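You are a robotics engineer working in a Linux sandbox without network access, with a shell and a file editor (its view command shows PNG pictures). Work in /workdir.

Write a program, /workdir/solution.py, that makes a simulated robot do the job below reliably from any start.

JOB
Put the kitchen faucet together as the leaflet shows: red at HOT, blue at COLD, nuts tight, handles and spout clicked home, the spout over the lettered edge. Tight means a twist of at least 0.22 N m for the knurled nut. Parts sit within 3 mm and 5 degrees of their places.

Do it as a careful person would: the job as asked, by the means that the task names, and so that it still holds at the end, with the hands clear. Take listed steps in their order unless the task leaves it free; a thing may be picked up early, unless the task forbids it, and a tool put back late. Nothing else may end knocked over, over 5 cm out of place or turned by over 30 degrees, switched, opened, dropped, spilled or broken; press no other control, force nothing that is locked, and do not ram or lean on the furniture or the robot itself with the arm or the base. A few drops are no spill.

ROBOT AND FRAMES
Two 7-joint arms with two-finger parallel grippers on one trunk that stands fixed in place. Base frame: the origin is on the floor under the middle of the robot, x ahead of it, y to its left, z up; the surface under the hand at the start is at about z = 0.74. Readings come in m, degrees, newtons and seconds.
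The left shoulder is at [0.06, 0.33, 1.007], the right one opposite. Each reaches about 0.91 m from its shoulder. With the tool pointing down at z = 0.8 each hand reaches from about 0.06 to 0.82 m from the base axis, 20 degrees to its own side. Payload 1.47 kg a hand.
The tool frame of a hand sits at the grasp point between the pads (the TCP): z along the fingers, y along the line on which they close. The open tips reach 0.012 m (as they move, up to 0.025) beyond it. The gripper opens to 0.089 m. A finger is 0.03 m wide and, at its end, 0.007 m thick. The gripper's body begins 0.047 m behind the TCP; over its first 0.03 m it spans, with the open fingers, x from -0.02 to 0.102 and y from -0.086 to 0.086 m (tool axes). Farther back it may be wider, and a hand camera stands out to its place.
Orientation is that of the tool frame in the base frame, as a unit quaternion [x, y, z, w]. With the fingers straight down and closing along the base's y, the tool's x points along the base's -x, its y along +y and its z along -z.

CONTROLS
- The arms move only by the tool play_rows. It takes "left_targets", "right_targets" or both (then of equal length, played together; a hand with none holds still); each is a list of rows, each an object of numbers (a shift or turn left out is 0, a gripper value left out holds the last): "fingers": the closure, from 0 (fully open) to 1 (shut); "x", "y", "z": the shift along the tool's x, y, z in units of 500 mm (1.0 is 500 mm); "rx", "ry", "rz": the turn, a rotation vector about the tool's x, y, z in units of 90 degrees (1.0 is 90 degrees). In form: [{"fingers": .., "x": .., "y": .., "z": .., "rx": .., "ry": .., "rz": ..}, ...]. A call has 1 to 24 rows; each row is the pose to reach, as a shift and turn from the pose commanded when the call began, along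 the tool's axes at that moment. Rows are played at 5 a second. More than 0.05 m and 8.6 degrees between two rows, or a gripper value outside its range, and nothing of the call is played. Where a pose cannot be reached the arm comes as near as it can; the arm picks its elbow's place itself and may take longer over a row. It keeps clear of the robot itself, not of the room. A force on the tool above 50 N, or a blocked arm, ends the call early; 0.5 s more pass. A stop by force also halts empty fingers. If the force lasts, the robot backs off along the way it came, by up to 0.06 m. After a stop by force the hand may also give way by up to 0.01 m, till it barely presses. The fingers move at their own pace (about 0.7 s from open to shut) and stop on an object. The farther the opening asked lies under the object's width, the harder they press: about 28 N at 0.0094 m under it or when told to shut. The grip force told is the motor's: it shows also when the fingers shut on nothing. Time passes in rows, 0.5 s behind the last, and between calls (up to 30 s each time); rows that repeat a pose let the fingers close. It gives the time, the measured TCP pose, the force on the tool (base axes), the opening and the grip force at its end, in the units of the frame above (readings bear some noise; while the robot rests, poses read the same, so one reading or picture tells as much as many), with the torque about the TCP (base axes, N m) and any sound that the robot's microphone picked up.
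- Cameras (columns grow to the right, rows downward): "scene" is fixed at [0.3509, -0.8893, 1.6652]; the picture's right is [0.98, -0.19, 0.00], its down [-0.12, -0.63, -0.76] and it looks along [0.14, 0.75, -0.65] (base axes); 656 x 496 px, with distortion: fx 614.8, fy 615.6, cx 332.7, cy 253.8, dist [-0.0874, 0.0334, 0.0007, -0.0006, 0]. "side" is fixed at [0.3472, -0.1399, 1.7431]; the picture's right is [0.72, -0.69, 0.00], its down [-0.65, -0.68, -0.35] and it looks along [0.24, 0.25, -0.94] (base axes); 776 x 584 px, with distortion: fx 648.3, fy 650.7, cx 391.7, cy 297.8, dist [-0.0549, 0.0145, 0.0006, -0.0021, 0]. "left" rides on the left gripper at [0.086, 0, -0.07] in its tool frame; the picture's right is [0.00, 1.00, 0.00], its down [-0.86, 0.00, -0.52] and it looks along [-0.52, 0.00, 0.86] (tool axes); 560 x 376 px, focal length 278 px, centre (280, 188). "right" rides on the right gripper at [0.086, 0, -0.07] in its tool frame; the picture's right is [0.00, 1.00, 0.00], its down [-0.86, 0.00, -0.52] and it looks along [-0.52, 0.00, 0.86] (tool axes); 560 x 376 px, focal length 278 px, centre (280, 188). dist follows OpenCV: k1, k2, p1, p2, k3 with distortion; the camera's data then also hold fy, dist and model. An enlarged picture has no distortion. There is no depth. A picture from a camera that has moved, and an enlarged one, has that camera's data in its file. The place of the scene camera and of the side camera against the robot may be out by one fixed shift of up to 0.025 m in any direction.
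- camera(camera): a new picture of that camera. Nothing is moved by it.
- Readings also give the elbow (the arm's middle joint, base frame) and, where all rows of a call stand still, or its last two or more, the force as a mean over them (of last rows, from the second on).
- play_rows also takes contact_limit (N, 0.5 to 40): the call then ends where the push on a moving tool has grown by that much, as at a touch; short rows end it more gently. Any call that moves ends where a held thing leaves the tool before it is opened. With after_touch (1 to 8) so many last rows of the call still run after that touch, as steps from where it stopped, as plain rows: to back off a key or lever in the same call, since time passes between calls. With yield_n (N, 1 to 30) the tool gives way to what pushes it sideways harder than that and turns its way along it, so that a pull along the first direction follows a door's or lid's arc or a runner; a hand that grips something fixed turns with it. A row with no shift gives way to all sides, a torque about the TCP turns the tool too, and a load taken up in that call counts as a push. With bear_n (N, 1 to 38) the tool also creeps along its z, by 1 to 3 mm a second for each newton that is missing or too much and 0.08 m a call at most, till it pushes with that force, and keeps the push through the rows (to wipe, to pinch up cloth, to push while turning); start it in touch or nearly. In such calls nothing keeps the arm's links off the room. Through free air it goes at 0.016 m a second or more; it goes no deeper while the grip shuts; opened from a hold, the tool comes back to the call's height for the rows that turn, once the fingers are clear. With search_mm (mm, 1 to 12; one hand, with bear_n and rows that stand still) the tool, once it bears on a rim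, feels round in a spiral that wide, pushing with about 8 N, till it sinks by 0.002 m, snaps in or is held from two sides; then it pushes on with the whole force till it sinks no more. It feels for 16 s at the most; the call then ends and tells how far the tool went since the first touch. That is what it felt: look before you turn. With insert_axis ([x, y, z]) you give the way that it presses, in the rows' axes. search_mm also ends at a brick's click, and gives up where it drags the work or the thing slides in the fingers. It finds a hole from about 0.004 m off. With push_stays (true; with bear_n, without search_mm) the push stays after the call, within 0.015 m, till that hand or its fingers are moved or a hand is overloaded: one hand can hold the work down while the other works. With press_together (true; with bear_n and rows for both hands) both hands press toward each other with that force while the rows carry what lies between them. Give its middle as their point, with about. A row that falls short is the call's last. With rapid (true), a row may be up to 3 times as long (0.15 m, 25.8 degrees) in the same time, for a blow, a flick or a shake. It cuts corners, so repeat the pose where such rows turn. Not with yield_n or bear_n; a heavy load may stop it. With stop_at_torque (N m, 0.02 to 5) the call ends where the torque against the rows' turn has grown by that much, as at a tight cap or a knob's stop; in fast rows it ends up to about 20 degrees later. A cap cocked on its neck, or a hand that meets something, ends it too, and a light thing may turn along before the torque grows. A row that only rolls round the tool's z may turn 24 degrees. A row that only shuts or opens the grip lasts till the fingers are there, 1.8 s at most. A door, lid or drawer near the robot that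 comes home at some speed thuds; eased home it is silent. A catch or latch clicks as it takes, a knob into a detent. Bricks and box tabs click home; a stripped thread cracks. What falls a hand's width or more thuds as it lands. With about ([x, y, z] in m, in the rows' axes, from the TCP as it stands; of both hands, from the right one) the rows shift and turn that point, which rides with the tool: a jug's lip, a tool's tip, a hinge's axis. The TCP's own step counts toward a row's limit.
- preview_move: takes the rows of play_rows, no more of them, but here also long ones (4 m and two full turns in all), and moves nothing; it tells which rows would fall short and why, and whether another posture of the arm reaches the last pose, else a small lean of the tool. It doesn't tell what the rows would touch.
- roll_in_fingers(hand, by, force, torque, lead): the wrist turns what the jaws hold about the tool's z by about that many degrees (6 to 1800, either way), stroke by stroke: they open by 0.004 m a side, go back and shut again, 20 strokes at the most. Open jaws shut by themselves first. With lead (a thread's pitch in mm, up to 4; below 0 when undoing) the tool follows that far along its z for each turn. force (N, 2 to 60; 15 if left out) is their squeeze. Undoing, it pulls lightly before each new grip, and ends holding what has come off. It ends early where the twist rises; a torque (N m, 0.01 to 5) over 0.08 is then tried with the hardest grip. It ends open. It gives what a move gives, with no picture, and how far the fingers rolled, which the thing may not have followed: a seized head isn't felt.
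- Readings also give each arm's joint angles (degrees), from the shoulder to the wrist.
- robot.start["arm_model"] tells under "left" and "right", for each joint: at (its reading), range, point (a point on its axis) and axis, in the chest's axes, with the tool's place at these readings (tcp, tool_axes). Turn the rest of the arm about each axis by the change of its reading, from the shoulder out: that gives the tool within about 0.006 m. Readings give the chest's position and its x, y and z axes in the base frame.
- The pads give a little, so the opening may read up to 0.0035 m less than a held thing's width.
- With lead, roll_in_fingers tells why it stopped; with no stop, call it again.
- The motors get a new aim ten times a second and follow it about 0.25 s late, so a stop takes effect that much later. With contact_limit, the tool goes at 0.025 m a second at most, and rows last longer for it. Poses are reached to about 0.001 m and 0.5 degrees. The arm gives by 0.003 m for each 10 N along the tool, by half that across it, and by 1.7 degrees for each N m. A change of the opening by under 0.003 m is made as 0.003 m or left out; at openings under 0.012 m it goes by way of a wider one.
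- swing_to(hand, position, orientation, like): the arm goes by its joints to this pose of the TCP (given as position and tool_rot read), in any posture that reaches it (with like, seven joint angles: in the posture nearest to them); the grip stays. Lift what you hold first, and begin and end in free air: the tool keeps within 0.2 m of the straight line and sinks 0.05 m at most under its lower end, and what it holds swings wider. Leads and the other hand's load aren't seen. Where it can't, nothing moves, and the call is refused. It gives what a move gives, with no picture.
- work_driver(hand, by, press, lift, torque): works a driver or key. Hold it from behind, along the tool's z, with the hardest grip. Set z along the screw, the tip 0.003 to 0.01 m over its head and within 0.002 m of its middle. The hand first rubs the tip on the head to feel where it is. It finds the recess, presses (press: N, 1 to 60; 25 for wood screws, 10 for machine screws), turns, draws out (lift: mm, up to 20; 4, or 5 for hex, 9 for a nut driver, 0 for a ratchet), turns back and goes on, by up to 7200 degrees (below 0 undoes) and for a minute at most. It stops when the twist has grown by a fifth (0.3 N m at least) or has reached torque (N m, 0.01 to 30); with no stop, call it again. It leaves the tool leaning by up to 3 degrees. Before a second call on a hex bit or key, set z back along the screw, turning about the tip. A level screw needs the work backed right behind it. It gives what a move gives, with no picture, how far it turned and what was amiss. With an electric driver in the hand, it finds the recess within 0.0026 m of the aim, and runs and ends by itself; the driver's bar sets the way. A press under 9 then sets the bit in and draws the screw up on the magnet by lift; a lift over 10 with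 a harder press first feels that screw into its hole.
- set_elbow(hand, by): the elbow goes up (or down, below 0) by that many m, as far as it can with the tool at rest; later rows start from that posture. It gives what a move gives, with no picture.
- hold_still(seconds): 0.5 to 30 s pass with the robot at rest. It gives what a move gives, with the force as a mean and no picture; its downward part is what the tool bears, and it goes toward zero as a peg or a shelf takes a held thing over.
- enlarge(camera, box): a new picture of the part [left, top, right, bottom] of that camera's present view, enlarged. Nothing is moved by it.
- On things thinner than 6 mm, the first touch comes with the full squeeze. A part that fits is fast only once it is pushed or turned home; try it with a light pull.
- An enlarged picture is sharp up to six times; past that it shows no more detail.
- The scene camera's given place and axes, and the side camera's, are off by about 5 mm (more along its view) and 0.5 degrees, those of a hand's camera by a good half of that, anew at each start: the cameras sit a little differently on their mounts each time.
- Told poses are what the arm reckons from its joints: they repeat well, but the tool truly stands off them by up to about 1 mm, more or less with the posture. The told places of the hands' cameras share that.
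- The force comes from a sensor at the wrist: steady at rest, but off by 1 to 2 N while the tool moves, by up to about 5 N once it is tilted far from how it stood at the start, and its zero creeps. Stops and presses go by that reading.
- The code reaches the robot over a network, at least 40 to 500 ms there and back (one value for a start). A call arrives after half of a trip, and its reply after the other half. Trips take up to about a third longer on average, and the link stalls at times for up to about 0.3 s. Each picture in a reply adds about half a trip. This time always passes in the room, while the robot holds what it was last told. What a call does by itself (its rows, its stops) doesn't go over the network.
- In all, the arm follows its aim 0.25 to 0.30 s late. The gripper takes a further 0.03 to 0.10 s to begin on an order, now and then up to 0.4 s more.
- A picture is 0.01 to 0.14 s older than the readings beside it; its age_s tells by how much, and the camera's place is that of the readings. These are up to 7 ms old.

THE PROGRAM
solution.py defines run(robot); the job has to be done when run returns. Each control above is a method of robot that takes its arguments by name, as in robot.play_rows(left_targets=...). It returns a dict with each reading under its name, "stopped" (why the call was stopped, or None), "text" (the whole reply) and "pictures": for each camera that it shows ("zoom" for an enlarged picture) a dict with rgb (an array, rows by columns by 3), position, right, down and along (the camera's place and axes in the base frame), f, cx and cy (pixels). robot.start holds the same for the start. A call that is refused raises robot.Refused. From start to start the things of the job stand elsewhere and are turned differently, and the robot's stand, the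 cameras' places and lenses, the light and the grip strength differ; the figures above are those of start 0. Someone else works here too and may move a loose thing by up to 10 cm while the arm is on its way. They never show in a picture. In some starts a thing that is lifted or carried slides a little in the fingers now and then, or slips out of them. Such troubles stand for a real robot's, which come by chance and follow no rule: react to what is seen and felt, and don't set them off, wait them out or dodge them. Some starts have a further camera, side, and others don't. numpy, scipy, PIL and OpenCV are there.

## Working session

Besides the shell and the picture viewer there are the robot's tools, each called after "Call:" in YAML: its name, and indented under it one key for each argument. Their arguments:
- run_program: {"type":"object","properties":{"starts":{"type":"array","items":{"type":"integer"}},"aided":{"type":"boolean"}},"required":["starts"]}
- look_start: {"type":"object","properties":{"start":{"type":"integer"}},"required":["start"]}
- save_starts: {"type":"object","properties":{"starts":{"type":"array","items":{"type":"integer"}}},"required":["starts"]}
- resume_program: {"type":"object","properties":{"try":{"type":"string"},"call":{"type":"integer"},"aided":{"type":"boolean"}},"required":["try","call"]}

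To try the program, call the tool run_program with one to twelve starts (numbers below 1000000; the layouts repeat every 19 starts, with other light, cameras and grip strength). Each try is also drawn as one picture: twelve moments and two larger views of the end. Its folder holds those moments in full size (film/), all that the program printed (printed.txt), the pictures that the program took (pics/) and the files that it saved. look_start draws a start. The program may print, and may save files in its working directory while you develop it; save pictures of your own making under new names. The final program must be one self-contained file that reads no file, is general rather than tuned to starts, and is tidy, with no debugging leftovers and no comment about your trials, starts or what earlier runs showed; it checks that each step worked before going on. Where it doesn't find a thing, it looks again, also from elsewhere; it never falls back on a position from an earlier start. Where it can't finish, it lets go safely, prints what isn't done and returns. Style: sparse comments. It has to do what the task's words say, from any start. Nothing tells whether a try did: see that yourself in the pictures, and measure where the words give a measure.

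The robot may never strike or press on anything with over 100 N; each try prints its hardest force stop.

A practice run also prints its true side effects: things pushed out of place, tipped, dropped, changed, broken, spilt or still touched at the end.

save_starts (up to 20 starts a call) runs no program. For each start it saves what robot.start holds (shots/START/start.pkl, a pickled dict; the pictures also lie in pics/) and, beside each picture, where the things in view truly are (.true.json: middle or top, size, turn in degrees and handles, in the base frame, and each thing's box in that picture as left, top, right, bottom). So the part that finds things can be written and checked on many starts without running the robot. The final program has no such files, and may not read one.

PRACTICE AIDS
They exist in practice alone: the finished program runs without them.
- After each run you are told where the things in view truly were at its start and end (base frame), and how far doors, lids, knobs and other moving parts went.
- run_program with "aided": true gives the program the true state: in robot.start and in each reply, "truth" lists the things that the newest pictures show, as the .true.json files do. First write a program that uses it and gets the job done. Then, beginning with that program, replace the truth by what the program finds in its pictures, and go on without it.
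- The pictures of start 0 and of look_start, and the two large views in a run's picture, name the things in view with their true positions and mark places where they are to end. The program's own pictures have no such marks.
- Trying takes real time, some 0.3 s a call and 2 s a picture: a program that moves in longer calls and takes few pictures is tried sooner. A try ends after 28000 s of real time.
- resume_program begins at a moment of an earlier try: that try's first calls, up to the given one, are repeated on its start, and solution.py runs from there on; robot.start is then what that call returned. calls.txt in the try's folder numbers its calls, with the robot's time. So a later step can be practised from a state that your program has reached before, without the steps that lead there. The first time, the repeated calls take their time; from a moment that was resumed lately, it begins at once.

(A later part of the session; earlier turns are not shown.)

```bash
cd /workdir; for s in 82 84 86; do echo == $s; grep -v "register\|  push\|rolled" runs/034_start$s/notes.txt | cut -c1-220 | uniq | head -90; done
```

```text
== 82
DROPS [np.str_('hot handle'), np.str_('hot nut'), np.str_('cold nut'), np.str_('hot cartridge')]
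   travel left 2 [   5.1   20.    16.7   86.7   -5.    77.  -161.2] [  18.67   19.35    0.     86.68    0.8    76.88 -165.12] 0.731 19.500
   travel left 2 [  22.7   30.6   25.3   69.9   -8.7   88.9 -153.1] [  39.82   29.16    0.     69.37    2.81   88.96 -159.56] 0.992 27.800
   travel left 2 [ 15.2  28.7  10.9  73.6   6.7  77.1 -85.1] [ 22.67  28.23   0.    73.81  12.26  77.33 -88.3 ] 0.957 37.300
   travel left 2 [ 20.7  20.3  -0.6  95.4  10.2  43.5 -24. ] [ 20.26  20.5    0.    94.98   9.55  43.9  -23.59] 0.495 44.900
   travel left 2 [ 34.8  20.9 -19.6  98.9  -8.5  49.2  51.9] [ 17.79  19.97   0.    98.56 -17.21  50.4   57.27] 0.722 52.400
   travel left 2 [ 37.5  13.9 -25.   97.2   6.2  70.3 109.6] [ 15.28  12.72   0.    97.29  -0.    70.   113.85] 0.181 61.500
   travel left 2 [ -5.8 -42.3 -17.2 137.2 -11.3  84.  -77.7] [-30.26 -39.93   0.   137.53   0.01  82.41 -90.26] 0.539 77.900
   travel right 2 [  -3.6   12.9    6.6   95.7   -0.6   74.4 -164.5] [   2.36   12.8     0.     95.68    0.8    74.43 -165.33] 0.340 84.000
   travel right 2 [   9.7   11.1   18.4   95.9   -0.5   80.9 -157.9] [  26.23   10.69    0.     95.65    2.77   81.2  -160.56] 0.139 90.900
   travel right 2 [  4.7  14.9   6.4  93.2  10.8  71.6 -89.4] [ 10.24  14.67   0.    93.28  12.62  71.78 -90.64] 0.212 99.200
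   travel right 2 [ 10.5  12.6  -1.2 105.9  10.8  41.  -25.3] [  9.4   12.61   0.   105.92  10.2   40.9  -24.53] 0.341 106.600
   travel right 2 [ 21.5  18.6 -17.5 101.7  -9.7  48.5  52.7] [  6.1   18.03   0.   101.3  -17.43  49.66  57.68] 0.298 114.300
   travel right 2 [ 21.8  14.3 -24.5  96.8   6.2  70.2 109.7] [  0.16  13.22   0.    96.61   0.    70.17 113.8 ] 0.580 123.300
   fixtures [  50.26 -225.62    0.  ] [ -0.11 225.24   0.  ]
   take spout right 0.040 [0.01 0.   0.  ] 43.428 38.000 [ 0.7  -0.3   0.74]
   travel right 2 [ -27.6   60.3   19.2   55.7   16.7   93.3 -110.6] [ -18.06   59.11    0.     54.86   31.29   96.92 -116.93] 0.930 178.300
  confirm#0 spout s=0.24 d=[ 0.78 -0.5   0.  ] r=[ 0.    0.   -0.08] yaw -171.1 tilt 80.0 | true-fit [-0.05  0.07  0.63] yaw 48.0 tilt 80
   gripped 0.018 0.018 27.6 [-0.4 -1.1 -0.6]
   travel right 15 [-6.2 42.7 -5.9 73.4 42.8 77.  64.3] [-9.9  42.66  0.   73.37 38.85 75.56 66.21] 0.590 224.900
   travel left 2 [  41.1   30.3   15.9   76.8  -28.8   45.9 -141.9] [  52.48   29.5     0.     77.26  -17.57   43.64 -147.96] 1.128 236.600
   travel left 2 [ 49.5  37.6 -21.2  64.8  40.2  58.1 125. ] [ 36.75  36.11   0.    65.58  24.65  53.94 131.41] 0.482 256.800
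  hold#1 spout s=0.35 d=[-0.12 -0.56 -0.19] r=[-0.97 -0.23  0.19] yaw 0.2 tilt 0.9 | true-fit [0.25 1.03 0.44] yaw -90.0 tilt 1
   lowered -0.649 [ 0.07 -0.12  2.83]
   travel right 5 [ -9.   43.7  -9.7  45.   24.9 102.2  61. ] [-13.38  43.49   0.    45.07  18.75 101.17  63.71] 0.410 283.700
   travel left 2 [  52.    39.5    8.9   65.7  -34.5   54.3 -121.5] [  57.47   39.14    0.     66.15  -27.62   52.52 -124.83] 0.576 303.200
  review#2 spout s=0.30 d=[-2.    0.02 -1.26] r=[-0.8  -1.68  1.69] yaw 1.7 tilt 1.9 | true-fit [-0.15  0.68  0.94] yaw -88.0 tilt 2
   travel left 2 [ -6.7 -42.1 -16.3 137.4 -11.1  83.6 -78. ] [-30.26 -39.93   0.   137.53   0.01  82.41 -90.26] 0.787 317.900
   travel right 3 [ 19.1  24.7   2.6 115.5  51.7  43.5  64.2] [ 21.5   24.76   0.   115.31  53.09  44.05  63.49] 0.678 326.900
  confirm#3 deck plate s=0.53 d=[ 0.85 -2.92  0.  ] r=[ 0.   0.  -0.1] yaw 7.2 tilt 0.0 | true-fit [-0.01  3.03  0.  ] yaw -83.0 tilt 0
   drag [-10.39   6.     0.  ] [-107.28  107.28   33.83]
  confirm#4 deck plate s=0.52 d=[ 2.6 -4.4  0. ] r=[0.   0.   0.23] yaw 7.4 tilt 0.0 | true-fit [-0.22  3.44  0.  ] yaw -83.0 tilt 0
   take deck plate right 0.066 [0. 0. 0.] 0.000 0.000 [ 0.65 -0.07  0.79]
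   travel right 2 [ 18.6  25.4  15.4 108.   -9.   48.  -58.5] [ 32.45  24.38   0.   108.33   0.    47.3  -64.94] 0.833 367.000
  confirm#5 deck plate s=0.46 d=[-0.48  3.37  0.  ] r=[ 0.    0.   -0.15] yaw 7.2 tilt 0.0 | true-fit [0.26 0.06 0.  ] yaw -83.0 tilt 0
   gripped 0.054 0.054 28.4 [ 0.8  0.3 -0.2]
   travel right 15 [ 16.9  40.3  10.8  76.9  -7.6  63.  -61.2] [ 24.37  40.3    0.    76.11   0.32  63.45 -65.66] 0.413 390.500
   travel left 2 [ -0.8 -28.   20.9 132.8  32.3  46.5 138.5] [ 24.21 -25.85   0.   133.53  16.71  42.29 149.82] 0.493 403.900
  hold#6 deck plate s=0.33 d=[-0.22  0.11  0.3 ] r=[0. 0. 0.] yaw -0.2 tilt 0.4 | true-fit [ 0.01  0.13 -0.09] yaw -90.0 tilt 0
    [right play_rows t=413 p=[649.5 -61.8 814.8]] stopped in row 7 (right hand): touch | 
   lowered 0.402 [-0.35 -0.1  -0.15]
  review#7 deck plate s=0.23 d=[ 0.88 -0.25 -0.14] r=[0.   0.   0.23] yaw 0.2 tilt 0.0 | true-fit [-0.32  1.34  0.14] yaw -90.0 tilt 0
   DONE deck plate 420.500
   take hot cartridge left 0.032 [0. 0. 0.] 0.000 0.000 [0.65 0.03 0.8 ]
   travel right 3 [-17.1 -41.1  -9.  137.9  -6.3  82.4 -82.9] [-30.23 -39.95   0.   137.54   0.    82.41 -90.23] 0.819 432.700
   travel left 2 [  9.4  45.4  14.5  69.5 -11.2  66.3  99.8] [18.7  44.72  0.   69.29 -0.01 66.   94.26] 0.484 439.400
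  confirm#8 hot cartridge s=0.54 d=[0.18 0.44 0.  ] r=[0. 0. 0.] yaw -14.4 tilt 0.0 | true-fit [ 0.11 -0.63  0.  ] yaw -150.0 tilt 0
   gripped 0.010 0.010 27.6 [ 0.  -0.4  0. ]
DROPPED hot cartridge from [687.99 119.13 819.8 ]
   TROUBLE the hot cartridge slipped out of the fingers
   travel left 2 [ 21.5  39.3   5.7  60.7  -9.7  80.1 -92.5] [ 24.8   38.99   0.    60.91  -6.08  79.62 -94.13] 1.138 493.100
   travel left 2 [ 12.1  46.8 -15.5  52.1  28.8  87.4  73.2] [ 4.5  45.91  0.   52.5  17.74 85.22 77.44] 0.925 511.100
   travel left 2 [ 49.5  10.6 -35.6 113.2  16.2  41.2 154.6] [ 15.57   8.93   0.   113.09   6.78  40.71 161.09] 0.262 525.000
   travel left 2 [ 26.5  37.  -11.9  65.2   5.5  72.9  16.2] [19.09 36.26  0.   65.57 -2.06 72.51 19.61] 0.920 541.000
  search#9 hot cartridge s=0.00 d=[0. 0. 0.] r=[0. 0. 0.] yaw -14.4 tilt 0.0 | true-fit [-33.99  -6.13 -65.7 ] yaw 82.0 tilt 82
  in place#10 hot cartridge s=0.04 d=[  9.56  -1.04 -48.9 ] r=[-0.    0.   -0.02] yaw -14.5 tilt 0.0 | true-fit [-43.55  -5.08 -16.8 ] yaw 82.0 tilt 82
   travel left 2 [ 20.5  46.7 -15.4  47.7  16.1  89.9  53.6] [13.49 46.89  0.   46.4   5.11 89.87 58.33] 0.574 578.000
   travel left 2 [  20.5    7.    10.1  114.   -18.8   47.5 -123.6] [  30.35    7.03    0.    113.96  -17.35   47.49 -124.17] 0.674 594.200
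   travel left 2 [ 33.4  17.2 -19.4  95.8   9.7  62.7 146.2] [ 16.55  16.63   0.    95.47   3.21  62.66 150.21] 0.554 616.000
  inspect#10 hot cartridge s=0.46 d=[-34.03  -5.89 -67.46] r=[ 45.97 -77.88 -78.44] yaw -108.4 tilt 81.6 | true-fit [ 0.03 -0.24  1.76] yaw 82.0 tilt 82
   TROUBLE the hot cartridge needs another look before it can be gripped
   travel left 2 [ 33.1  19.8 -19.   92.5  10.3  64.  146. ] [ 17.08  18.73   0.    92.99   3.15  63.01 150.78] 0.310 635.900
   travel left 2 [ 18.   42.4  15.1  55.6 -15.6  85.8 -59.1] [ 26.02  42.25   0.    54.82  -5.41  85.59 -63.44] 0.377 653.800
   travel left 2 [16.3 45.  -3.9 50.1  7.7 88.3 57.9] [14.32 44.45  0.   51.03  5.15 87.6  58.96] 0.680 666.500
   travel left 2 [   4.2   25.    26.8   86.3  -17.3   68.6 -115.6] [  25.3    23.05    0.     86.34   -5.35   67.28 -122.78] 0.219 682.700
  search#11 hot cartridge s=0.00 d=[0. 0. 0.] r=[0. 0. 0.] yaw -108.4 tilt 81.6 | true-fit [ 0.03 -0.24  1.76] yaw 82.0 tilt 82
  in place#12 hot cartridge s=0.31 d=[-0.25  0.03 -0.05] r=[0.   0.   0.09] yaw -108.3 tilt 81.6 | true-fit [ 0.28 -0.27  1.81] yaw 82.0 tilt 82
   TROUBLE the hot cartridge needs another look before it can be gripped
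   travel left 2 [   4.4   25.5   26.7   85.3  -17.3   69.7 -115.7] [  25.3    22.99    0.     86.42   -5.35   67.26 -122.77] 0.256 707.700
   travel left 2 [ 7.4 49.5 -3.3 45.7 19.1 92.5 64.7] [ 6.1  49.68  0.   45.26 16.42 92.46 65.74] 0.228 728.000
   travel left 2 [ 28.6   6.3 -15.6 115.9  15.6  43.7 138.5] [ 13.33   5.98   0.   116.08  13.68  43.3  139.55] 0.420 736.800
   travel left 2 [18.6 28.3  2.3 78.2 -2.3 67.6  6. ] [20.2  28.24  0.   78.24 -0.59 67.54  5.4 ] 0.138 750.200
  search#12 hot cartridge s=0.00 d=[0. 0. 0.] r=[0. 0. 0.] yaw -108.3 tilt 81.6 | true-fit [ 0.28 -0.27  1.81] yaw 82.0 tilt 82
  in place#13 hot cartridge s=0.33 d=[-0.05 -0.08  0.16] r=[-0.   -0.   -0.17] yaw -108.5 tilt 81.6 | true-fit [ 0.33 -0.19  1.65] yaw 82.0 tilt 82
   TROUBLE the hot cartridge needs another look before it can be gripped
   travel left 2 [17.2 44.1 -5.7 51.8  9.1 87.3 57.1] [14.33 44.34  0.   51.22  5.16 87.53 58.96] 0.280 775.500
   travel left 2 [ 21.   23.7  16.   89.6 -26.1  67.  -89. ] [ 33.94  22.65   0.    90.57 -19.62  64.58 -92.92] 0.366 792.600
   travel left 2 [ 34.6  18.3 -18.5  94.9   8.   62.  164.1] [ 18.83  17.42   0.    94.98   1.31  61.73 168.27] 0.868 816.400
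   travel left 2 [  9.7  29.6  12.9  76.6  -2.9  69.5 -38.5] [ 18.96  29.35   0.    76.21   4.18  69.96 -42.32] 0.458 831.700
  search#13 hot cartridge s=0.00 d=[0. 0. 0.] r=[0. 0. 0.] yaw -108.5 tilt 81.6 | true-fit [ 0.33 -0.19  1.65] yaw 82.0 tilt 82
  in place#14 hot cartridge s=0.30 d=[-0.1   0.07  0.08] r=[-0.    0.    0.26] yaw -108.2 tilt 81.6 | true-fit [ 0.43 -0.26  1.56] yaw 82.0 tilt 82
   travel left 2 [-15.3 -40.8 -10.6 137.5  -6.8  82.8 -82.6] [-30.26 -39.93   0.   137.53   0.01  82.41 -90.26] 0.316 859.300
== 84
DROPS [np.str_('cold handle'), np.str_('cold nut'), np.str_('spout'), np.str_('cold cartridge')]
   travel left 2 [   5.6   21.4   16.9   84.6   -5.4   77.7 -161.2] [  19.02   20.82    0.     84.57    0.8    77.51 -165.08] 0.927 17.800
   travel left 2 [  24.    32.9   24.8   66.2   -9.4   90.4 -152.5] [  39.85   31.16    0.     66.27    2.82   90.06 -159.47] 1.067 23.600
   travel left 2 [ 15.6  30.4  10.7  71.3   6.8  77.5 -85.4] [ 22.87  30.03   0.    71.06  12.22  78.24 -88.  ] 0.961 30.700
   travel left 2 [ 21.6  21.9  -1.4  92.9  10.1  44.6 -23.7] [ 20.47  21.85   0.    93.01   9.45  44.5  -23.44] 0.719 36.100
   travel left 2 [ 35.7  22.4 -20.6  97.1  -6.6  49.4  50.2] [ 18.07  21.11   0.    96.92 -17.08  50.86  57.01] 0.980 42.600
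   travel left 2 [ 39.2  15.4 -26.8  95.6   7.   70.9 109.3] [ 15.68  13.85   0.    95.77  -0.    70.39 113.76] 0.668 50.200
   travel left 2 [ -5.9 -42.5 -16.8 137.3 -11.5  84.  -76.9] [-30.32 -39.96   0.   137.54  -0.    82.43 -90.3 ] 0.970 63.200
   travel right 2 [  -4.    14.     6.5   94.1   -0.9   74.9 -164.1] [   1.7    13.79    0.     94.34    0.8    74.76 -165.28] 1.205 68.500
   travel right 2 [   9.    11.3   18.1   95.4   -0.5   81.1 -158. ] [  25.31   11.1     0.     95.11    2.77   81.32 -160.52] 0.565 73.300
   travel right 2 [  4.4  15.3   6.1  92.6  10.9  71.7 -89.4] [  9.63  15.31   0.    92.41  12.61  71.98 -90.52] 0.394 79.300
   travel right 2 [ 10.5  13.6  -1.7 104.7  10.8  41.1 -25.2] [  8.89  13.41   0.   104.84  10.14  41.16 -24.44] 1.020 84.700
   travel right 2 [ 21.9  19.8 -18.6 100.2  -8.7  49.   52. ] [  5.62  19.07   0.    99.84 -17.31  50.04  57.45] 1.165 90.100
   travel right 2 [ 22.1  16.  -26.   94.7   7.3  71.  108.6] [ -0.39  14.43   0.    94.98   0.    70.58 113.71] 0.429 96.800
   travel right 2 [-28.1 -40.   -1.5 137.5  -1.   82.3 -89.3] [-30.2  -39.94   0.   137.53   0.    82.41 -90.21] 0.592 119.300
   travel left 2 [  13.9   -1.4  -38.8  112.9   -0.1   71.4 -164.9] [ -25.4    -1.34    0.    113.12    0.79   71.14 -165.83] 0.767 125.000
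   travel left 2 [  24.7  -21.4  -20.1  128.8   -4.3   78.7 -156.1] [   1.38  -19.69    0.    128.52    2.51   78.8  -162.66] 1.084 131.900
   travel left 2 [ 11.4 -12.2 -21.1 123.7   8.3  67.6 -91.5] [-11.47 -11.27   0.   123.52  12.92  68.36 -95.28] 0.520 139.700
   travel left 2 [  5.6  -8.1 -12.9 130.4   7.8  36.8 -23.5] [ -7.79  -8.12   0.   130.52  11.4   37.2  -26.45] 0.935 146.200
   travel left 2 [  1.5   6.8 -13.6 116.6 -16.3  45.9  58.3] [-11.65   6.6    0.   116.49 -18.64  46.28  60.06] 0.407 151.800
   travel left 2 [ -3.2   8.1 -21.2 104.    3.2  68.2 111.8] [-23.12   7.72   0.   103.77  -0.    68.52 114.29] 0.244 158.600
   travel left 2 [ -5.8 -42.4 -16.9 137.3 -11.4  83.9 -77.3] [-30.32 -39.96   0.   137.54  -0.    82.43 -90.3 ] 0.510 171.500
   travel right 2 [  22.    26.2   28.2   79.8  -11.4   80.  -157.8] [  43.01   23.84    0.     80.17    0.8    78.88 -164.99] 0.659 181.800
   travel right 2 [  45.    44.4   30.6   49.   -16.7   97.4 -150.1] [  59.56   42.47    0.     47.88    2.89   97.11 -158.72] 0.628 189.100
   travel right 2 [ 39.6  43.    2.9  50.2   9.6  85.7 -85. ] [ 40.89  43.56   0.    49.21  11.98  86.26 -85.75] 0.995 196.400
   travel right 2 [ 46.8  23.2 -11.8  91.5  16.   45.6 -27.1] [ 37.04  22.94   0.    91.42   9.37  44.99 -23.31] 0.356 201.800
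   travel right 2 [ 67.2  16.5 -33.6 107.1  -5.8  46.9  50.7] [ 36.48  14.03   0.   106.81 -17.88  48.26  58.53] 0.427 208.300
   travel right 2 [ 73.    6.7 -34.9 106.6   4.2  67.6 111.3] [ 39.84   5.76   0.   106.21   0.    68.02 114.48] 0.651 215.700
   travel right 2 [ -9.9 -41.7 -14.5 137.3  -9.4  83.5 -79.6] [-30.2  -39.94   0.   137.53   0.    82.41 -90.21] 1.257 234.300
   travel left 2 [  22.7   19.5   -4.7   86.7    2.5   76.6 -166.4] [  18.88   19.58    0.     86.35    0.8    76.98 -165.11] 0.440 241.600
   travel left 2 [  37.8   29.5    3.1   69.     1.6   88.9 -158.5] [  39.96   29.61    0.     68.67    2.81   89.21 -159.54] 0.353 246.200
   travel left 2 [ 31.5  29.6 -12.3  72.   18.   79.3 -91.2] [ 22.81  28.58   0.    73.28  12.26  77.51 -88.25] 0.820 252.300
   travel left 2 [ 39.5  22.2 -22.7  94.3  22.1  45.5 -31.3] [ 20.39  20.71   0.    94.67   9.54  44.   -23.58] 0.725 258.900
   travel left 2 [ 50.9  24.5 -38.6  98.6   2.7  49.2  44.6] [ 17.94  20.07   0.    98.41 -17.2   50.44  57.24] 0.751 266.500
   travel left 2 [ 41.   14.6 -28.9  96.8   7.3  70.7 108.7] [ 15.49  12.8    0.    97.17  -0.    70.03 113.84] 0.770 274.400
   travel left 2 [ -7.4 -41.6 -16.2 136.9 -10.4  83.9 -78.8] [-30.32 -39.96   0.   137.54  -0.    82.43 -90.3 ] 1.233 286.300
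   travel right 2 [  13.6   13.1  -12.9   95.8    3.9   74.3 -167.5] [   2.12   12.85    0.     95.61    0.8    74.44 -165.31] 0.917 291.800
   travel right 2 [  26.1   10.5    0.    96.     2.5   81.2 -160.5] [  25.97   10.55    0.     95.82    2.77   81.15 -160.55] 1.504 296.600
   travel right 2 [ 19.1  14.9 -10.7  93.2  15.6  72.4 -92.5] [ 10.03  14.61   0.    93.36  12.63  71.75 -90.64] 0.742 302.700
   travel right 2 [ 28.9  13.6 -21.4 105.5  17.5  42.2 -29.4] [  9.22  12.63   0.   105.9   10.2   40.9  -24.53] 0.944 309.100
   travel right 2 [ 27.4  19.2 -24.3 102.   -7.3  47.9  51.4] [  5.92  18.12   0.   101.17 -17.42  49.68  57.65] 1.073 316.800
   travel right 2 [ 27.3  15.8 -31.5  95.7   8.8  71.3 107.6] [ -0.06  13.36   0.    96.42   0.    70.21 113.79] 0.695 324.400
   fixtures [  50.21 -225.54    0.  ] [  1.19 226.09   0.  ]
   take spout right 0.040 [0. 0. 0.] 47.386 45.000 [ 0.7  -0.3   0.74]
   travel right 3 [-19.3  22.4  16.  152.1  -1.4 -40.5  -4.3] [ -5.51  21.74   0.   151.89  -9.11 -41.1    5.45] 0.472 366.800
  confirm#0 spout s=0.19 d=[-1.08  0.03  0.  ] r=[-0.    0.    0.04] yaw -90.7 tilt 92.3 | true-fit [1.42 0.42 7.09] yaw -7.0 tilt 94
   gripped 0.018 0.018 27.5 [ 0.6 -1.3  1.3]
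DROPPED spout from [ 658.32 -316.47  902.01]
   TROUBLE the spout slipped out of the fingers
   travel right 2 [ -4.4  13.1  -9.   78.4   8.   86.8 106.6] [-11.79  13.12   0.    78.24   5.71  86.78 107.97] 0.402 409.500
   travel right 2 [ 11.4  26.6  22.7  66.4 -26.7  93.7 -72.9] [ 26.85  25.51   0.    66.47 -17.61  91.73 -78.13] 0.401 425.900
   travel right 2 [ -14.5   -2.9   20.4   98.2   -1.5   79.  -159.1] [   6.39   -2.84    0.     98.62   -2.23   78.64 -158.3 ] 1.080 433.800
   travel right 2 [ -3.4  33.6  13.5  45.   -1.7 101.3 -82.7] [  3.17  33.03   0.    45.35   6.11 101.22 -85.64] 0.900 440.900
  search#1 spout s=0.00 d=[0. 0. 0.] r=[0. 0. 0.] yaw -91.7 tilt 91.7 | true-fit [  18.58   -6.33 -147.21] yaw -11.0 tilt 94
  in place#2 spout s=0.02 d=[ 2.27  5.91 -6.73] r=[-1.82 13.04 -6.53] yaw -94.2 tilt 78.9 | true-fit [  16.31  -12.23 -140.48] yaw -11.0 tilt 94
   travel right 2 [  6.2  30.3  14.1  52.7 -12.9  97.5 -87.9] [ 14.34  30.25   0.    52.02  -6.05  97.61 -91.49] 0.903 447.900
   travel right 2 [-13.4  28.3 -17.1  62.4  25.5  94.3  77.4] [-24.18  27.67   0.    62.67  17.78  92.51  81.14] 0.745 459.200
   travel right 2 [ 13.3   0.4 -17.   94.4   2.1  79.5 160.8] [ -3.49   0.53   0.    94.09   1.93  79.69 161.24] 1.014 464.000
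  inspect#2 spout s=0.22 d=[  18.5    -6.88 -148.67] r=[15.33 -2.66 -2.  ] yaw -94.0 tilt 93.7 | true-fit [0.07 0.56 1.46] yaw -11.0 tilt 94
   take spout right 0.030 [0. 0. 0.] 48.689 45.000 [ 0.7  -0.3   0.74]
   travel right 3 [-27.   30.2  29.2 142.6  17.9 -40.9 -22.9] [ -2.45  26.4    0.   143.91   2.41 -39.02  -1.28] 2.094 478.400
  confirm#3 spout s=0.28 d=[-0.66  0.    0.  ] r=[-0.   -0.   -0.01] yaw -94.0 tilt 93.7 | true-fit [0.73 0.56 1.46] yaw -11.0 tilt 94
   gripped 0.018 0.018 28.4 [-0.2  0.2  0.5]
    [right play_rows t=490 p=[ 653.5 -365.9  796.3]] stopped in row 3 (right hand): the held thing left the tool | 
   TROUBLE the spout slipped out of the fingers
   travel right 2 [ -1.3  18.7 -14.5  69.5  10.5  90.9 105.2] [-12.09  18.1    0.    69.7    5.71  90.35 108.02] 0.468 520.300
   travel right 2 [ 15.1  31.1  18.2  57.4 -26.9  97.4 -76. ] [ 25.72  29.94   0.    58.16 -17.75  95.09 -80.4 ] 0.669 532.500
   travel right 2 [ -14.     1.    19.5   92.6   -2.4   80.9 -159.4] [   5.44    0.77    0.     92.87   -2.12   80.73 -159.34] 1.134 538.100
   travel right 2 [-12.3   6.6  11.3  87.5   3.9  67.8 -17.4] [ -2.1    6.58   0.    87.46   5.94  67.84 -18.48] 0.519 547.600
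  search#4 spout s=0.00 d=[0. 0. 0.] r=[0. 0. 0.] yaw -94.1 tilt 93.9 | true-fit [  1.13  -1.19 -22.33] yaw -10.0 tilt 94
  in place#5 spout s=0.20 d=[  1.04  -1.51 -22.96] r=[0.32 0.39 0.58] yaw -93.5 tilt 93.5 | true-fit [0.1  0.32 0.63] yaw -10.0 tilt 94
   take spout right 0.030 [0. 0. 0.] 33.496 60.000 [ 0.7  -0.3   0.74]
   travel right 2 [ -4.1  18.6   0.  136.4  -3.   -8.6   2.2] [ -2.19  18.35   0.   136.44   6.87  -8.34  -5.94] 1.445 555.900
  confirm#5 spout s=0.27 d=[-0.05 -0.07  0.  ] r=[ 0.    0.   -0.09] yaw -93.6 tilt 93.5 | true-fit [0.15 0.39 0.63] yaw -10.0 tilt 94
   gripped 0.018 0.018 27.7 [-0.3 -0.2  0.6]
   travel right 15 [ 14.8  25.6   3.2 110.2 -86.3  51.8 -53.3] [ 17.45  25.4    0.   110.15 -85.14  50.43 -53.61] 0.771 588.300
   travel left 2 [  3.   11.8  24.9  78.7  21.   68.7 127.8] [ 24.12  11.22   0.    77.96  26.6   70.64 124.71] 1.142 598.600
   travel left 2 [  46.7  -24.1    3.3  137.7   -6.3   22.1 -169.7] [  50.1   -24.2     0.    138.07   -9.9    21.54 -167.16] 0.463 620.600
  hold#6 spout s=0.14 d=[ 1.06  0.06 -2.02] r=[ 1.18  1.3  -0.17] yaw 44.5 tilt 1.5 | true-fit [ 1.51 -0.73  2.23] yaw -43.0 tilt 0
    [right play_rows t=625 p=[ 683.9 -281.8  883.5]] stopped in row 2 (right hand): touch | 
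   lowered 22.639 [ 0.21 -0.06  1.88]
    [right play_rows t=637 p=[ 681.4 -277.1  863.7]] stopped in row 3 (right hand): it sank and bears again, or is held from two sides | 
   searched 2.839 [-1.88  4.38  3.84] [ 0.33 -0.31  2.39]
   travel right 3 [-11.9  34.4  -9.3  60.9  25.   92.2  69.6] [-17.43  34.41   0.    60.69  20.    91.38  71.9 ] 0.663 668.000
   travel left 2 [ 37.   24.8   4.7  50.1   4.9  85.5 161.3] [ 39.68  24.05   0.    51.34   7.17  84.86 160.3 ] 0.474 683.900
  review#7 spout s=0.27 d=[-3.11 -1.93 -2.06] r=[ 1.81 -1.68 -1.44] yaw 43.2 tilt 2.5 | true-fit [2.4  1.19 0.74] yaw -45.0 tilt 2
   travel right 2 [-11.3 -41.4 -13.4 137.3  -8.7  83.4 -80.2] [-30.2  -39.94   0.   137.53   0.    82.41 -90.21] 0.510 692.700
   travel left 2 [   7.7   20.5   14.    85.7   -4.4   77.2 -161.8] [  18.91   20.01    0.     85.73    0.8    77.16 -165.1 ] 0.400 707.900
   travel left 2 [  27.    31.7   19.8   67.3   -6.8   90.  -154.2] [  39.91   30.14    0.     67.86    2.82   89.5  -159.52] 0.540 712.800
   travel left 2 [ 18.7  28.9   6.   73.    9.2  77.1 -86.6] [ 22.82  29.08   0.    72.52  12.24  77.76 -88.17] 0.878 718.800
== 86
DROPS [np.str_('spout'), np.str_('cold cartridge'), np.str_('cold nut'), np.str_('hot cartridge')]
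   travel left 2 [  -5.9   26.2    8.9   77.3   -3.3   79.9 -162.5] [   0.58   25.57    0.     77.64    0.8    79.69 -164.95] 1.917 16.600
   travel left 2 [   7.1   21.6   18.5   81.7   -3.7   85.2 -155.4] [  21.52   20.61    0.     82.11    2.8    84.79 -160.  ] 0.412 22.100
   travel left 2 [  3.7  25.9   5.7  77.6  10.   75.7 -87.7] [  7.94  25.82   0.    77.46  12.33  76.14 -88.72] 0.411 28.700
   travel left 2 [ 12.   23.8  -5.4  90.1  12.2  45.8 -24.6] [  7.51  23.65   0.    90.41   9.31  45.29 -23.22] 0.375 34.700
   travel left 2 [ 12.3  30.3 -10.   84.1 -10.   53.5  51.3] [  4.69  30.11   0.    83.49 -16.05  55.02  55.06] 0.955 42.300
   travel left 2 [ 12.3  27.4 -18.2  77.7   8.7  76.3 108.1] [ -1.09  26.29   0.    78.05   0.    75.67 112.92] 0.346 48.500
   travel left 2 [-15.1 -40.8 -10.5 137.4  -7.1  83.2 -81.9] [-30.31 -39.99   0.   137.61   0.    82.39 -90.29] 0.656 61.900
   travel right 2 [   6.3   35.4   18.5   64.1   -9.5   84.9 -159.9] [  17.84   34.26    0.     64.21    0.8    84.42 -164.75] 0.567 69.600
   travel right 2 [  26.2   44.8   23.3   46.4  -12.5   98.1 -152.4] [  36.74   43.68    0.     45.87    2.88   97.92 -158.84] 0.234 76.200
   travel right 2 [ 16.6  48.7  12.3  41.1   2.5  89.4 -82.3] [ 21.43  47.07   0.    43.28  11.96  88.63 -85.2 ] 1.280 84.100
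   travel right 2 [ 19.5  33.6  -0.2  75.    8.8  50.8 -22.1] [ 19.46  33.61   0.    75.15   8.54  50.51 -22.04] 0.592 90.300
   travel right 2 [ 33.4  34.3 -21.9  79.9  -1.   55.   46.5] [ 17.45  32.6    0.    79.62 -15.77  56.32  54.5 ] 0.547 97.600
   travel right 2 [ 24.5  26.  -12.7  79.2   5.6  75.2 109.9] [ 14.97  25.69   0.    78.96   0.    75.35 112.94] 0.385 106.300
   fixtures [  49.86 -223.28    0.  ] [  0.03 224.46   0.  ]
   take spout right 0.030 [0. 0. 0.] 43.656 52.000 [ 0.75 -0.14  0.74]
   travel right 3 [ 48.7  29.1  -7.2 110.2 -55.5  50.5 108. ] [ 42.54  29.11   0.   109.77 -58.95  53.11 109.53] 0.259 145.500
  confirm#0 spout s=0.24 d=[-1.24  1.79  0.  ] r=[-0.    0.   -0.14] yaw -117.9 tilt 94.5 | true-fit [ 0.22 -3.47  5.24] yaw 39.0 tilt 95
   gripped 0.018 0.018 27.5 [-0.8 -0.3 -0.1]
DROPPED spout from [623.79 -64.48 825.71]
   TROUBLE the spout slipped out of the fingers
   travel right 3 [ 24.8  14.  -13.6  77.6   8.3  85.9 116.6] [ 13.58  13.94   0.    77.39   5.28  85.81 118.31] 0.655 195.200
   travel right 2 [ 35.1  25.4  21.5  68.5 -26.9  91.2 -79.5] [ 49.95  23.91   0.    69.33 -17.94  88.44 -84.32] 0.916 212.300
   travel right 2 [  11.     4.5   22.4   90.4   -4.8   80.5 -146.5] [  32.28    4.16    0.     90.42   -3.24   80.36 -147.34] 0.529 220.700
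   travel right 2 [12.7  7.6 12.8 88.  -0.2 65.9 -4.9] [24.3   7.08  0.   88.72  2.05 65.31 -6.27] 0.599 232.100
  search#1 spout s=0.00 d=[0. 0. 0.] r=[0. 0. 0.] yaw -100.0 tilt 89.3 | true-fit [  3.01 -28.72 -66.31] yaw -137.0 tilt 81
  in place#2 spout s=0.04 d=[-2.25 -2.73 -8.5 ] r=[-20.76 -12.95   5.11] yaw -101.5 tilt 104.6 | true-fit [  5.26 -25.99 -57.81] yaw -137.0 tilt 81
   travel right 2 [  11.7    7.2   23.    87.5   -7.5   82.  -129.4] [  32.77    6.83    0.     87.35   -4.48   81.81 -131.76] 0.726 270.900
   travel right 2 [ 4.1 18.8 -7.9 77.4 20.5 85.3 84.7] [-2.06 18.63  0.   77.52 18.07 84.79 86.11] 0.340 287.600
   travel right 2 [ 21.    1.5  -4.7  94.    3.5  79.1 150.5] [ 16.54   1.77   0.    93.76   2.91  79.21 151.1 ] 0.690 292.100
  inspect#2 spout s=0.18 d=[  3.04 -28.13 -67.99] r=[-0.69  8.59 -1.61] yaw -99.5 tilt 81.0 | true-fit [-0.03 -0.59  1.67] yaw -137.0 tilt 81
   take spout right 0.040 [0. 0. 0.] 36.027 45.000 [ 0.75 -0.14  0.74]
   travel right 2 [ 18.8  18.4   4.3 125.  -75.2  21.7 -76.9] [ 22.61  18.51   0.   124.96 -74.55  20.24 -77.35] 1.035 311.900
  confirm#3 spout s=0.26 d=[-0.14  5.29  0.  ] r=[ 0.    0.   -3.43] yaw -103.0 tilt 81.0 | true-fit [ 0.11 -5.88  1.67] yaw -137.0 tilt 81
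   gripped 0.018 0.018 28.1 [-2.2 -0.1  0.2]
   travel right 3 [ 38.6  56.6 -19.9  59.  -31.   67.2 100.1] [ 28.43  55.52   0.    57.69 -47.81  72.63 106.09] 0.468 351.100
   travel left 2 [  4.1 -38.9  20.  143.5  46.5  37.4 131.1] [ 28.66 -36.71   0.   145.57  23.84  29.46 147.26] 0.417 364.500
   travel left 2 [-1.2 41.2  8.8 54.1 39.3 82.6 91. ] [ 3.21 40.81  0.   53.98 45.19 84.34 88.89] 0.873 370.600
  hold#4 spout s=0.35 d=[ 6.63 -5.11 -4.6 ] r=[8.06 5.1  7.5 ] yaw 52.5 tilt 9.6 | true-fit [ 3.99 -6.06 -2.12] yaw -31.0 tilt 12
   travel left 3 [  32.    23.7   37.5   47.6  -30.3   97.1 -137.7] [  53.61   20.68    0.     48.66  -12.96   93.87 -144.16] 0.778 398.100
  hold#5 spout s=0.36 d=[ 1.81 -5.1  -2.  ] r=[ 2.73 -0.63  4.47] yaw 49.3 tilt 2.8 | true-fit [ 1.43 -1.53  0.68] yaw -39.0 tilt 3
   lowered 30.793 [0.08 0.25 0.16]
   searched -1.107 [-1.98 -1.12 -0.11] [ 1.09 -0.8   7.89]
   preview right 21 right hand would fall short: row 1, 2 (row 1: the arm is stretched; short by 0.004 m and 1.0 degrees; another posture of the arm reaches the last pose)
   vantage no clear way for the right hand
   no vantage right 119 4
   travel left 2 [ 23.4  13.5  -0.6  66.1  12.7  83.5 143.4] [ 22.95  13.54   0.    65.96  12.54  83.63 143.43] 0.136 464.800
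  review#6 spout s=0.24 d=[ 0.26 -4.52 -2.34] r=[ 1.35 -1.81  4.67] yaw 49.7 tilt 2.3 | true-fit [ 0.34 -1.14  1.02] yaw -41.0 tilt 2
   TROUBLE no clear way for the right hand
   travel left 2 [-13.6 -40.8 -11.7 137.2  -7.7  83.1 -81.6] [-30.31 -39.99   0.   137.61   0.    82.39 -90.29] 0.900 573.200
   travel right 5 [-18.  -40.5  -8.9 137.4  -5.5  82.9 -83.7] [-30.21 -39.96   0.   137.58   0.    82.38 -90.24] 0.548 597.800
```

```bash
cd /workdir; echo == 84; grep -v "register\|  push\|rolled\|travel" runs/034_start84/notes.txt | cut -c1-220 | uniq | tail -n +28 | head -70; echo == 86; tail -n 42 runs/034_start86/notes.txt | cut -c1-200 | uniq -c; tail -n 60 runs/034_start86/calls.txt | cut -c1-150 | head -40
```

```text
== 84
  inspect#9 collar s=0.35 d=[0. 0. 0.] r=[0. 0. 0.] yaw -9.2 tilt 0.0 | true-fit [0.05 0.9  1.79] yaw -114.0 tilt 0
  confirm#10 deck plate s=0.44 d=[-0.72 -4.52  0.  ] r=[0.   0.   0.32] yaw 1.7 tilt 0.0 | true-fit [0.54 3.47 0.  ] yaw -88.0 tilt 0
   drag [-17.32  10.     0.  ] [-107.28  107.28   33.83]
  confirm#11 deck plate s=0.48 d=[ 0.79 -5.32  0.  ] r=[0.   0.   0.43] yaw 2.1 tilt 0.0 | true-fit [1.08 3.78 0.  ] yaw -88.0 tilt 0
   take deck plate right 0.076 [0. 0. 0.] 0.000 0.000 [ 0.65 -0.07  0.79]
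  confirm#12 deck plate s=0.50 d=[0.59 3.69 0.  ] r=[ 0.    0.   -0.27] yaw 1.8 tilt 0.0 | true-fit [0.49 0.09 0.  ] yaw -88.0 tilt 0
   gripped 0.054 0.054 28.0 [-1.4 -0.9  2.1]
  hold#13 deck plate s=0.28 d=[ 1.17 -0.57  1.49] r=[0. 0. 0.] yaw -0.1 tilt 0.2 | true-fit [-0.66  0.13 -0.96] yaw -90.0 tilt 0
    [right play_rows t=940 p=[649.4 -62.4 830.2]] stopped in row 4 (right hand): the held thing left the tool | 
   TROUBLE the deck plate slipped out of the fingers
   no vantage right 5 0
   no vantage left 0 0
  search#14 deck plate s=0.00 d=[0. 0. 0.] r=[0. 0. 0.] yaw -0.6 tilt 0.2 | true-fit [  0.22  -0.16 -16.07] yaw -90.0 tilt 0
  in place#15 deck plate s=0.30 d=[ -1.86  -0.54 -19.6 ] r=[2.   0.79 0.46] yaw -0.1 tilt 2.2 | true-fit [2.08 0.37 3.53] yaw -90.0 tilt 0
  inspect#15 deck plate s=0.01 d=[149.89 -21.86 -26.13] r=[-141.06  -11.79  102.96] yaw 29.7 tilt 107.6 | true-fit [-149.67   21.7    10.06] yaw -90.0 tilt 0
  inspect#16 deck plate s=0.17 d=[ 31.41 -12.96   6.4 ] r=[-133.63   -0.9   119.81] yaw 12.8 tilt 96.1 | true-fit [-31.19  12.8  -22.47] yaw -90.0 tilt 0
   TROUBLE the deck plate needs another look before it can be gripped
   no vantage right 3 0
  search#17 deck plate s=0.00 d=[0. 0. 0.] r=[0. 0. 0.] yaw 12.8 tilt 96.1 | true-fit [-31.19  12.8  -22.47] yaw -90.0 tilt 0
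  in place#18 deck plate s=0.15 d=[-2.   -2.63  3.93] r=[ 3.41 -5.08  0.85] yaw 23.8 tilt 101.2 | true-fit [-29.19  15.42 -26.39] yaw -90.0 tilt 0
  inspect#18 deck plate s=0.06 d=[-31.7   13.33 -11.83] r=[ 133.17    1.19 -119.75] yaw -0.2 tilt 0.0 | true-fit [  0.51  -0.54 -10.63] yaw -90.0 tilt 0
  inspect#19 deck plate s=0.18 d=[120.48 -97.79 -55.99] r=[ -0.44 -15.59  -0.7 ] yaw 2.1 tilt 111.7 | true-fit [-151.67  110.58   33.53] yaw -90.0 tilt 0
  inspect#20 deck plate s=0.05 d=[ 1.87 27.78 -3.5 ] r=[ 2.49 -4.27  0.09] yaw 20.5 tilt 100.3 | true-fit [-33.06 -14.99 -18.96] yaw -90.0 tilt 0
  overlook#21 deck plate s=0.00 d=[0. 0. 0.] r=[0. 0. 0.] yaw 12.8 tilt 96.1 | true-fit [-31.19  12.8  -22.47] yaw -90.0 tilt 0
  in place#22 deck plate s=0.14 d=[ -3.11   0.49 -69.8 ] r=[ 9.8  94.46 12.1 ] yaw 179.2 tilt 13.7 | true-fit [-28.08  12.31  47.33] yaw -90.0 tilt 0
  inspect#22 deck plate s=0.24 d=[-109.51   51.14  -58.12] r=[ -9.54  -2.15 179.67] yaw -0.2 tilt 90.0 | true-fit [ 78.32 -38.34  35.66] yaw -90.0 tilt 0
   TROUBLE the deck plate needs another look before it can be gripped
  search#23 deck plate s=0.00 d=[0. 0. 0.] r=[0. 0. 0.] yaw -0.2 tilt 90.0 | true-fit [ 78.32 -38.34  35.66] yaw -90.0 tilt 0
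  in place#24 deck plate s=0.16 d=[ 77.17 -39.45  35.18] r=[ -0.01 -90.     0.24] yaw 0.2 tilt 0.0 | true-fit [1.14 1.11 0.48] yaw -90.0 tilt 0
  inspect#24 deck plate s=0.18 d=[ -6.83 -31.32   3.53] r=[ -0.33 -14.65  -0.19] yaw -1.4 tilt 75.3 | true-fit [85.15 -7.02 32.13] yaw -90.0 tilt 0
   TROUBLE the deck plate needs another look before it can be gripped
  search#25 deck plate s=0.00 d=[0. 0. 0.] r=[0. 0. 0.] yaw -1.4 tilt 75.3 | true-fit [85.15 -7.02 32.13] yaw -90.0 tilt 0
  in place#26 deck plate s=0.14 d=[83.79 -7.73 32.25] r=[ -0.05 -75.35   0.47] yaw -0.0 tilt 0.0 | true-fit [ 1.35  0.7  -0.12] yaw -90.0 tilt 0
  inspect#26 deck plate s=0.08 d=[29.14 -2.   32.09] r=[-109.9     0.39 -142.33] yaw 179.6 tilt 0.0 | true-fit [56.01 -5.02  0.04] yaw -90.0 tilt 0
  inspect#27 deck plate s=0.14 d=[51.33 -0.03 40.12] r=[ 2.78 28.32  0.1 ] yaw 169.9 tilt 103.7 | true-fit [33.82 -6.99 -7.99] yaw -90.0 tilt 0
  inspect#28 deck plate s=0.05 d=[ 30.72 -45.3   31.33] r=[ -0.05 -75.35   0.48] yaw -0.0 tilt 0.0 | true-fit [54.43 38.28  0.8 ] yaw -90.0 tilt 0
  inspect#29 deck plate s=0.06 d=[ 56.29 -16.63  42.99] r=[ 0.35 14.65  0.06] yaw -0.3 tilt 90.0 | true-fit [ 28.86   9.61 -10.86] yaw -90.0 tilt 0
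  overlook#30 deck plate s=0.00 d=[0. 0. 0.] r=[0. 0. 0.] yaw -1.4 tilt 75.3 | true-fit [85.15 -7.02 32.13] yaw -90.0 tilt 0
  in place#31 deck plate s=0.13 d=[85.28 -6.67 33.98] r=[ -0.2  -75.35   0.28] yaw -0.3 tilt 0.0 | true-fit [-0.14 -0.35 -1.85] yaw -90.0 tilt 0
  inspect#31 deck plate s=0.04 d=[224.97  -9.63   6.26] r=[ 3.29 -2.52  0.44] yaw 9.8 tilt 72.9 | true-fit [-139.82    2.6    25.88] yaw -90.0 tilt 0
  inspect#32 deck plate s=0.26 d=[ 6.81 34.62 -3.72] r=[ 0.71 13.97  0.31] yaw 29.7 tilt 89.3 | true-fit [ 78.34 -41.64  35.85] yaw -90.0 tilt 0
== 86
      1    travel left 2 [  4.1 -38.9  20.  143.5  46.5  37.4 131.1] [ 28.66 -36.71   0.   145.57  23.84  29.46 147.26] 0.417 364.500
      1    travel left 2 [-1.2 41.2  8.8 54.1 39.3 82.6 91. ] [ 3.21 40.81  0.   53.98 45.19 84.34 88.89] 0.873 370.600
      1    register right [ 0.    0.1  -0.02] -0.000
      1    register left [-0.48 -0.61  0.36] 0.512
      1    register left [-0.83 -0.53  2.12] 0.538
      1   hold#4 spout s=0.35 d=[ 6.63 -5.11 -4.6 ] r=[8.06 5.1  7.5 ] yaw 52.5 tilt 9.6 | true-fit [ 3.99 -6.06 -2.12] yaw -31.0 tilt 12
      1    travel left 3 [  32.    23.7   37.5   47.6  -30.3   97.1 -137.7] [  53.61   20.68    0.     48.66  -12.96   93.87 -144.16] 0.778 398.100
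      1    register right [-0.   -0.05  0.02] 0.244
      1    register left [-0.76 -0.57  2.27] 0.532
      1    register left [-0.01 -3.05  1.03] 0.563
      1   hold#5 spout s=0.36 d=[ 1.81 -5.1  -2.  ] r=[ 2.73 -0.63  4.47] yaw 49.3 tilt 2.8 | true-fit [ 1.43 -1.53  0.68] yaw -39.0 tilt 3
      1    lowered 30.793 [0.08 0.25 0.16]
      1    searched -1.107 [-1.98 -1.12 -0.11] [ 1.09 -0.8   7.89]
      1    preview right 21 right hand would fall short: row 1, 2 (row 1: the arm is stretched; short by 0.004 m and 1.0 degrees; another posture of the arm reaches the last pose)
      4    vantage no clear way for the right hand
      1    no vantage right 119 4
      1    travel left 2 [ 23.4  13.5  -0.6  66.1  12.7  83.5 143.4] [ 22.95  13.54   0.    65.96  12.54  83.63 143.43] 0.136 464.800
      1    register right [ 0.17  0.14 -0.03] 0.369
      1    register left [ 0.01 -3.14  1.08] 0.490
      1    register left [-0. -0.  0.] 0.000
      1   review#6 spout s=0.24 d=[ 0.26 -4.52 -2.34] r=[ 1.35 -1.81  4.67] yaw 49.7 tilt 2.3 | true-fit [ 0.34 -1.14  1.02] yaw -41.0 tilt 2
     16    TROUBLE no clear way for the right hand
      1    travel left 2 [-13.6 -40.8 -11.7 137.2  -7.7  83.1 -81.6] [-30.31 -39.99   0.   137.61   0.    82.39 -90.29] 0.900 573.200
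      1    travel right 5 [-18.  -40.5  -8.9 137.4  -5.5  82.9 -83.7] [-30.21 -39.96   0.   137.58   0.    82.38 -90.24] 0.548 597.800
250 479.3 s set_elbow
251 482.2 s hold_still
252 483.5 s hold_still
253 485.4 s set_elbow
254 488.1 s hold_still
255 489.3 s hold_still
256 491.3 s set_elbow
257 493.9 s hold_still
258 495.2 s hold_still
259 497.1 s set_elbow
260 499.8 s hold_still
261 501.0 s hold_still
262 503.0 s set_elbow
263 505.7 s hold_still
264 506.9 s hold_still
265 508.8 s set_elbow
266 511.4 s hold_still
267 512.7 s hold_still
268 514.6 s set_elbow
269 517.1 s hold_still
270 518.4 s hold_still
271 520.3 s set_elbow
272 523.0 s hold_still
273 524.3 s hold_still
274 526.2 s set_elbow
275 528.8 s hold_still
276 530.1 s hold_still
277 532.0 s set_elbow
278 534.9 s hold_still
279 536.1 s hold_still
280 538.1 s set_elbow
281 540.8 s hold_still
282 542.1 s hold_still
283 544.0 s set_elbow
284 546.7 s hold_still
285 548.0 s hold_still
286 549.9 s set_elbow
287 552.5 s hold_still
288 553.8 s hold_still
289 555.7 s set_elbow
```

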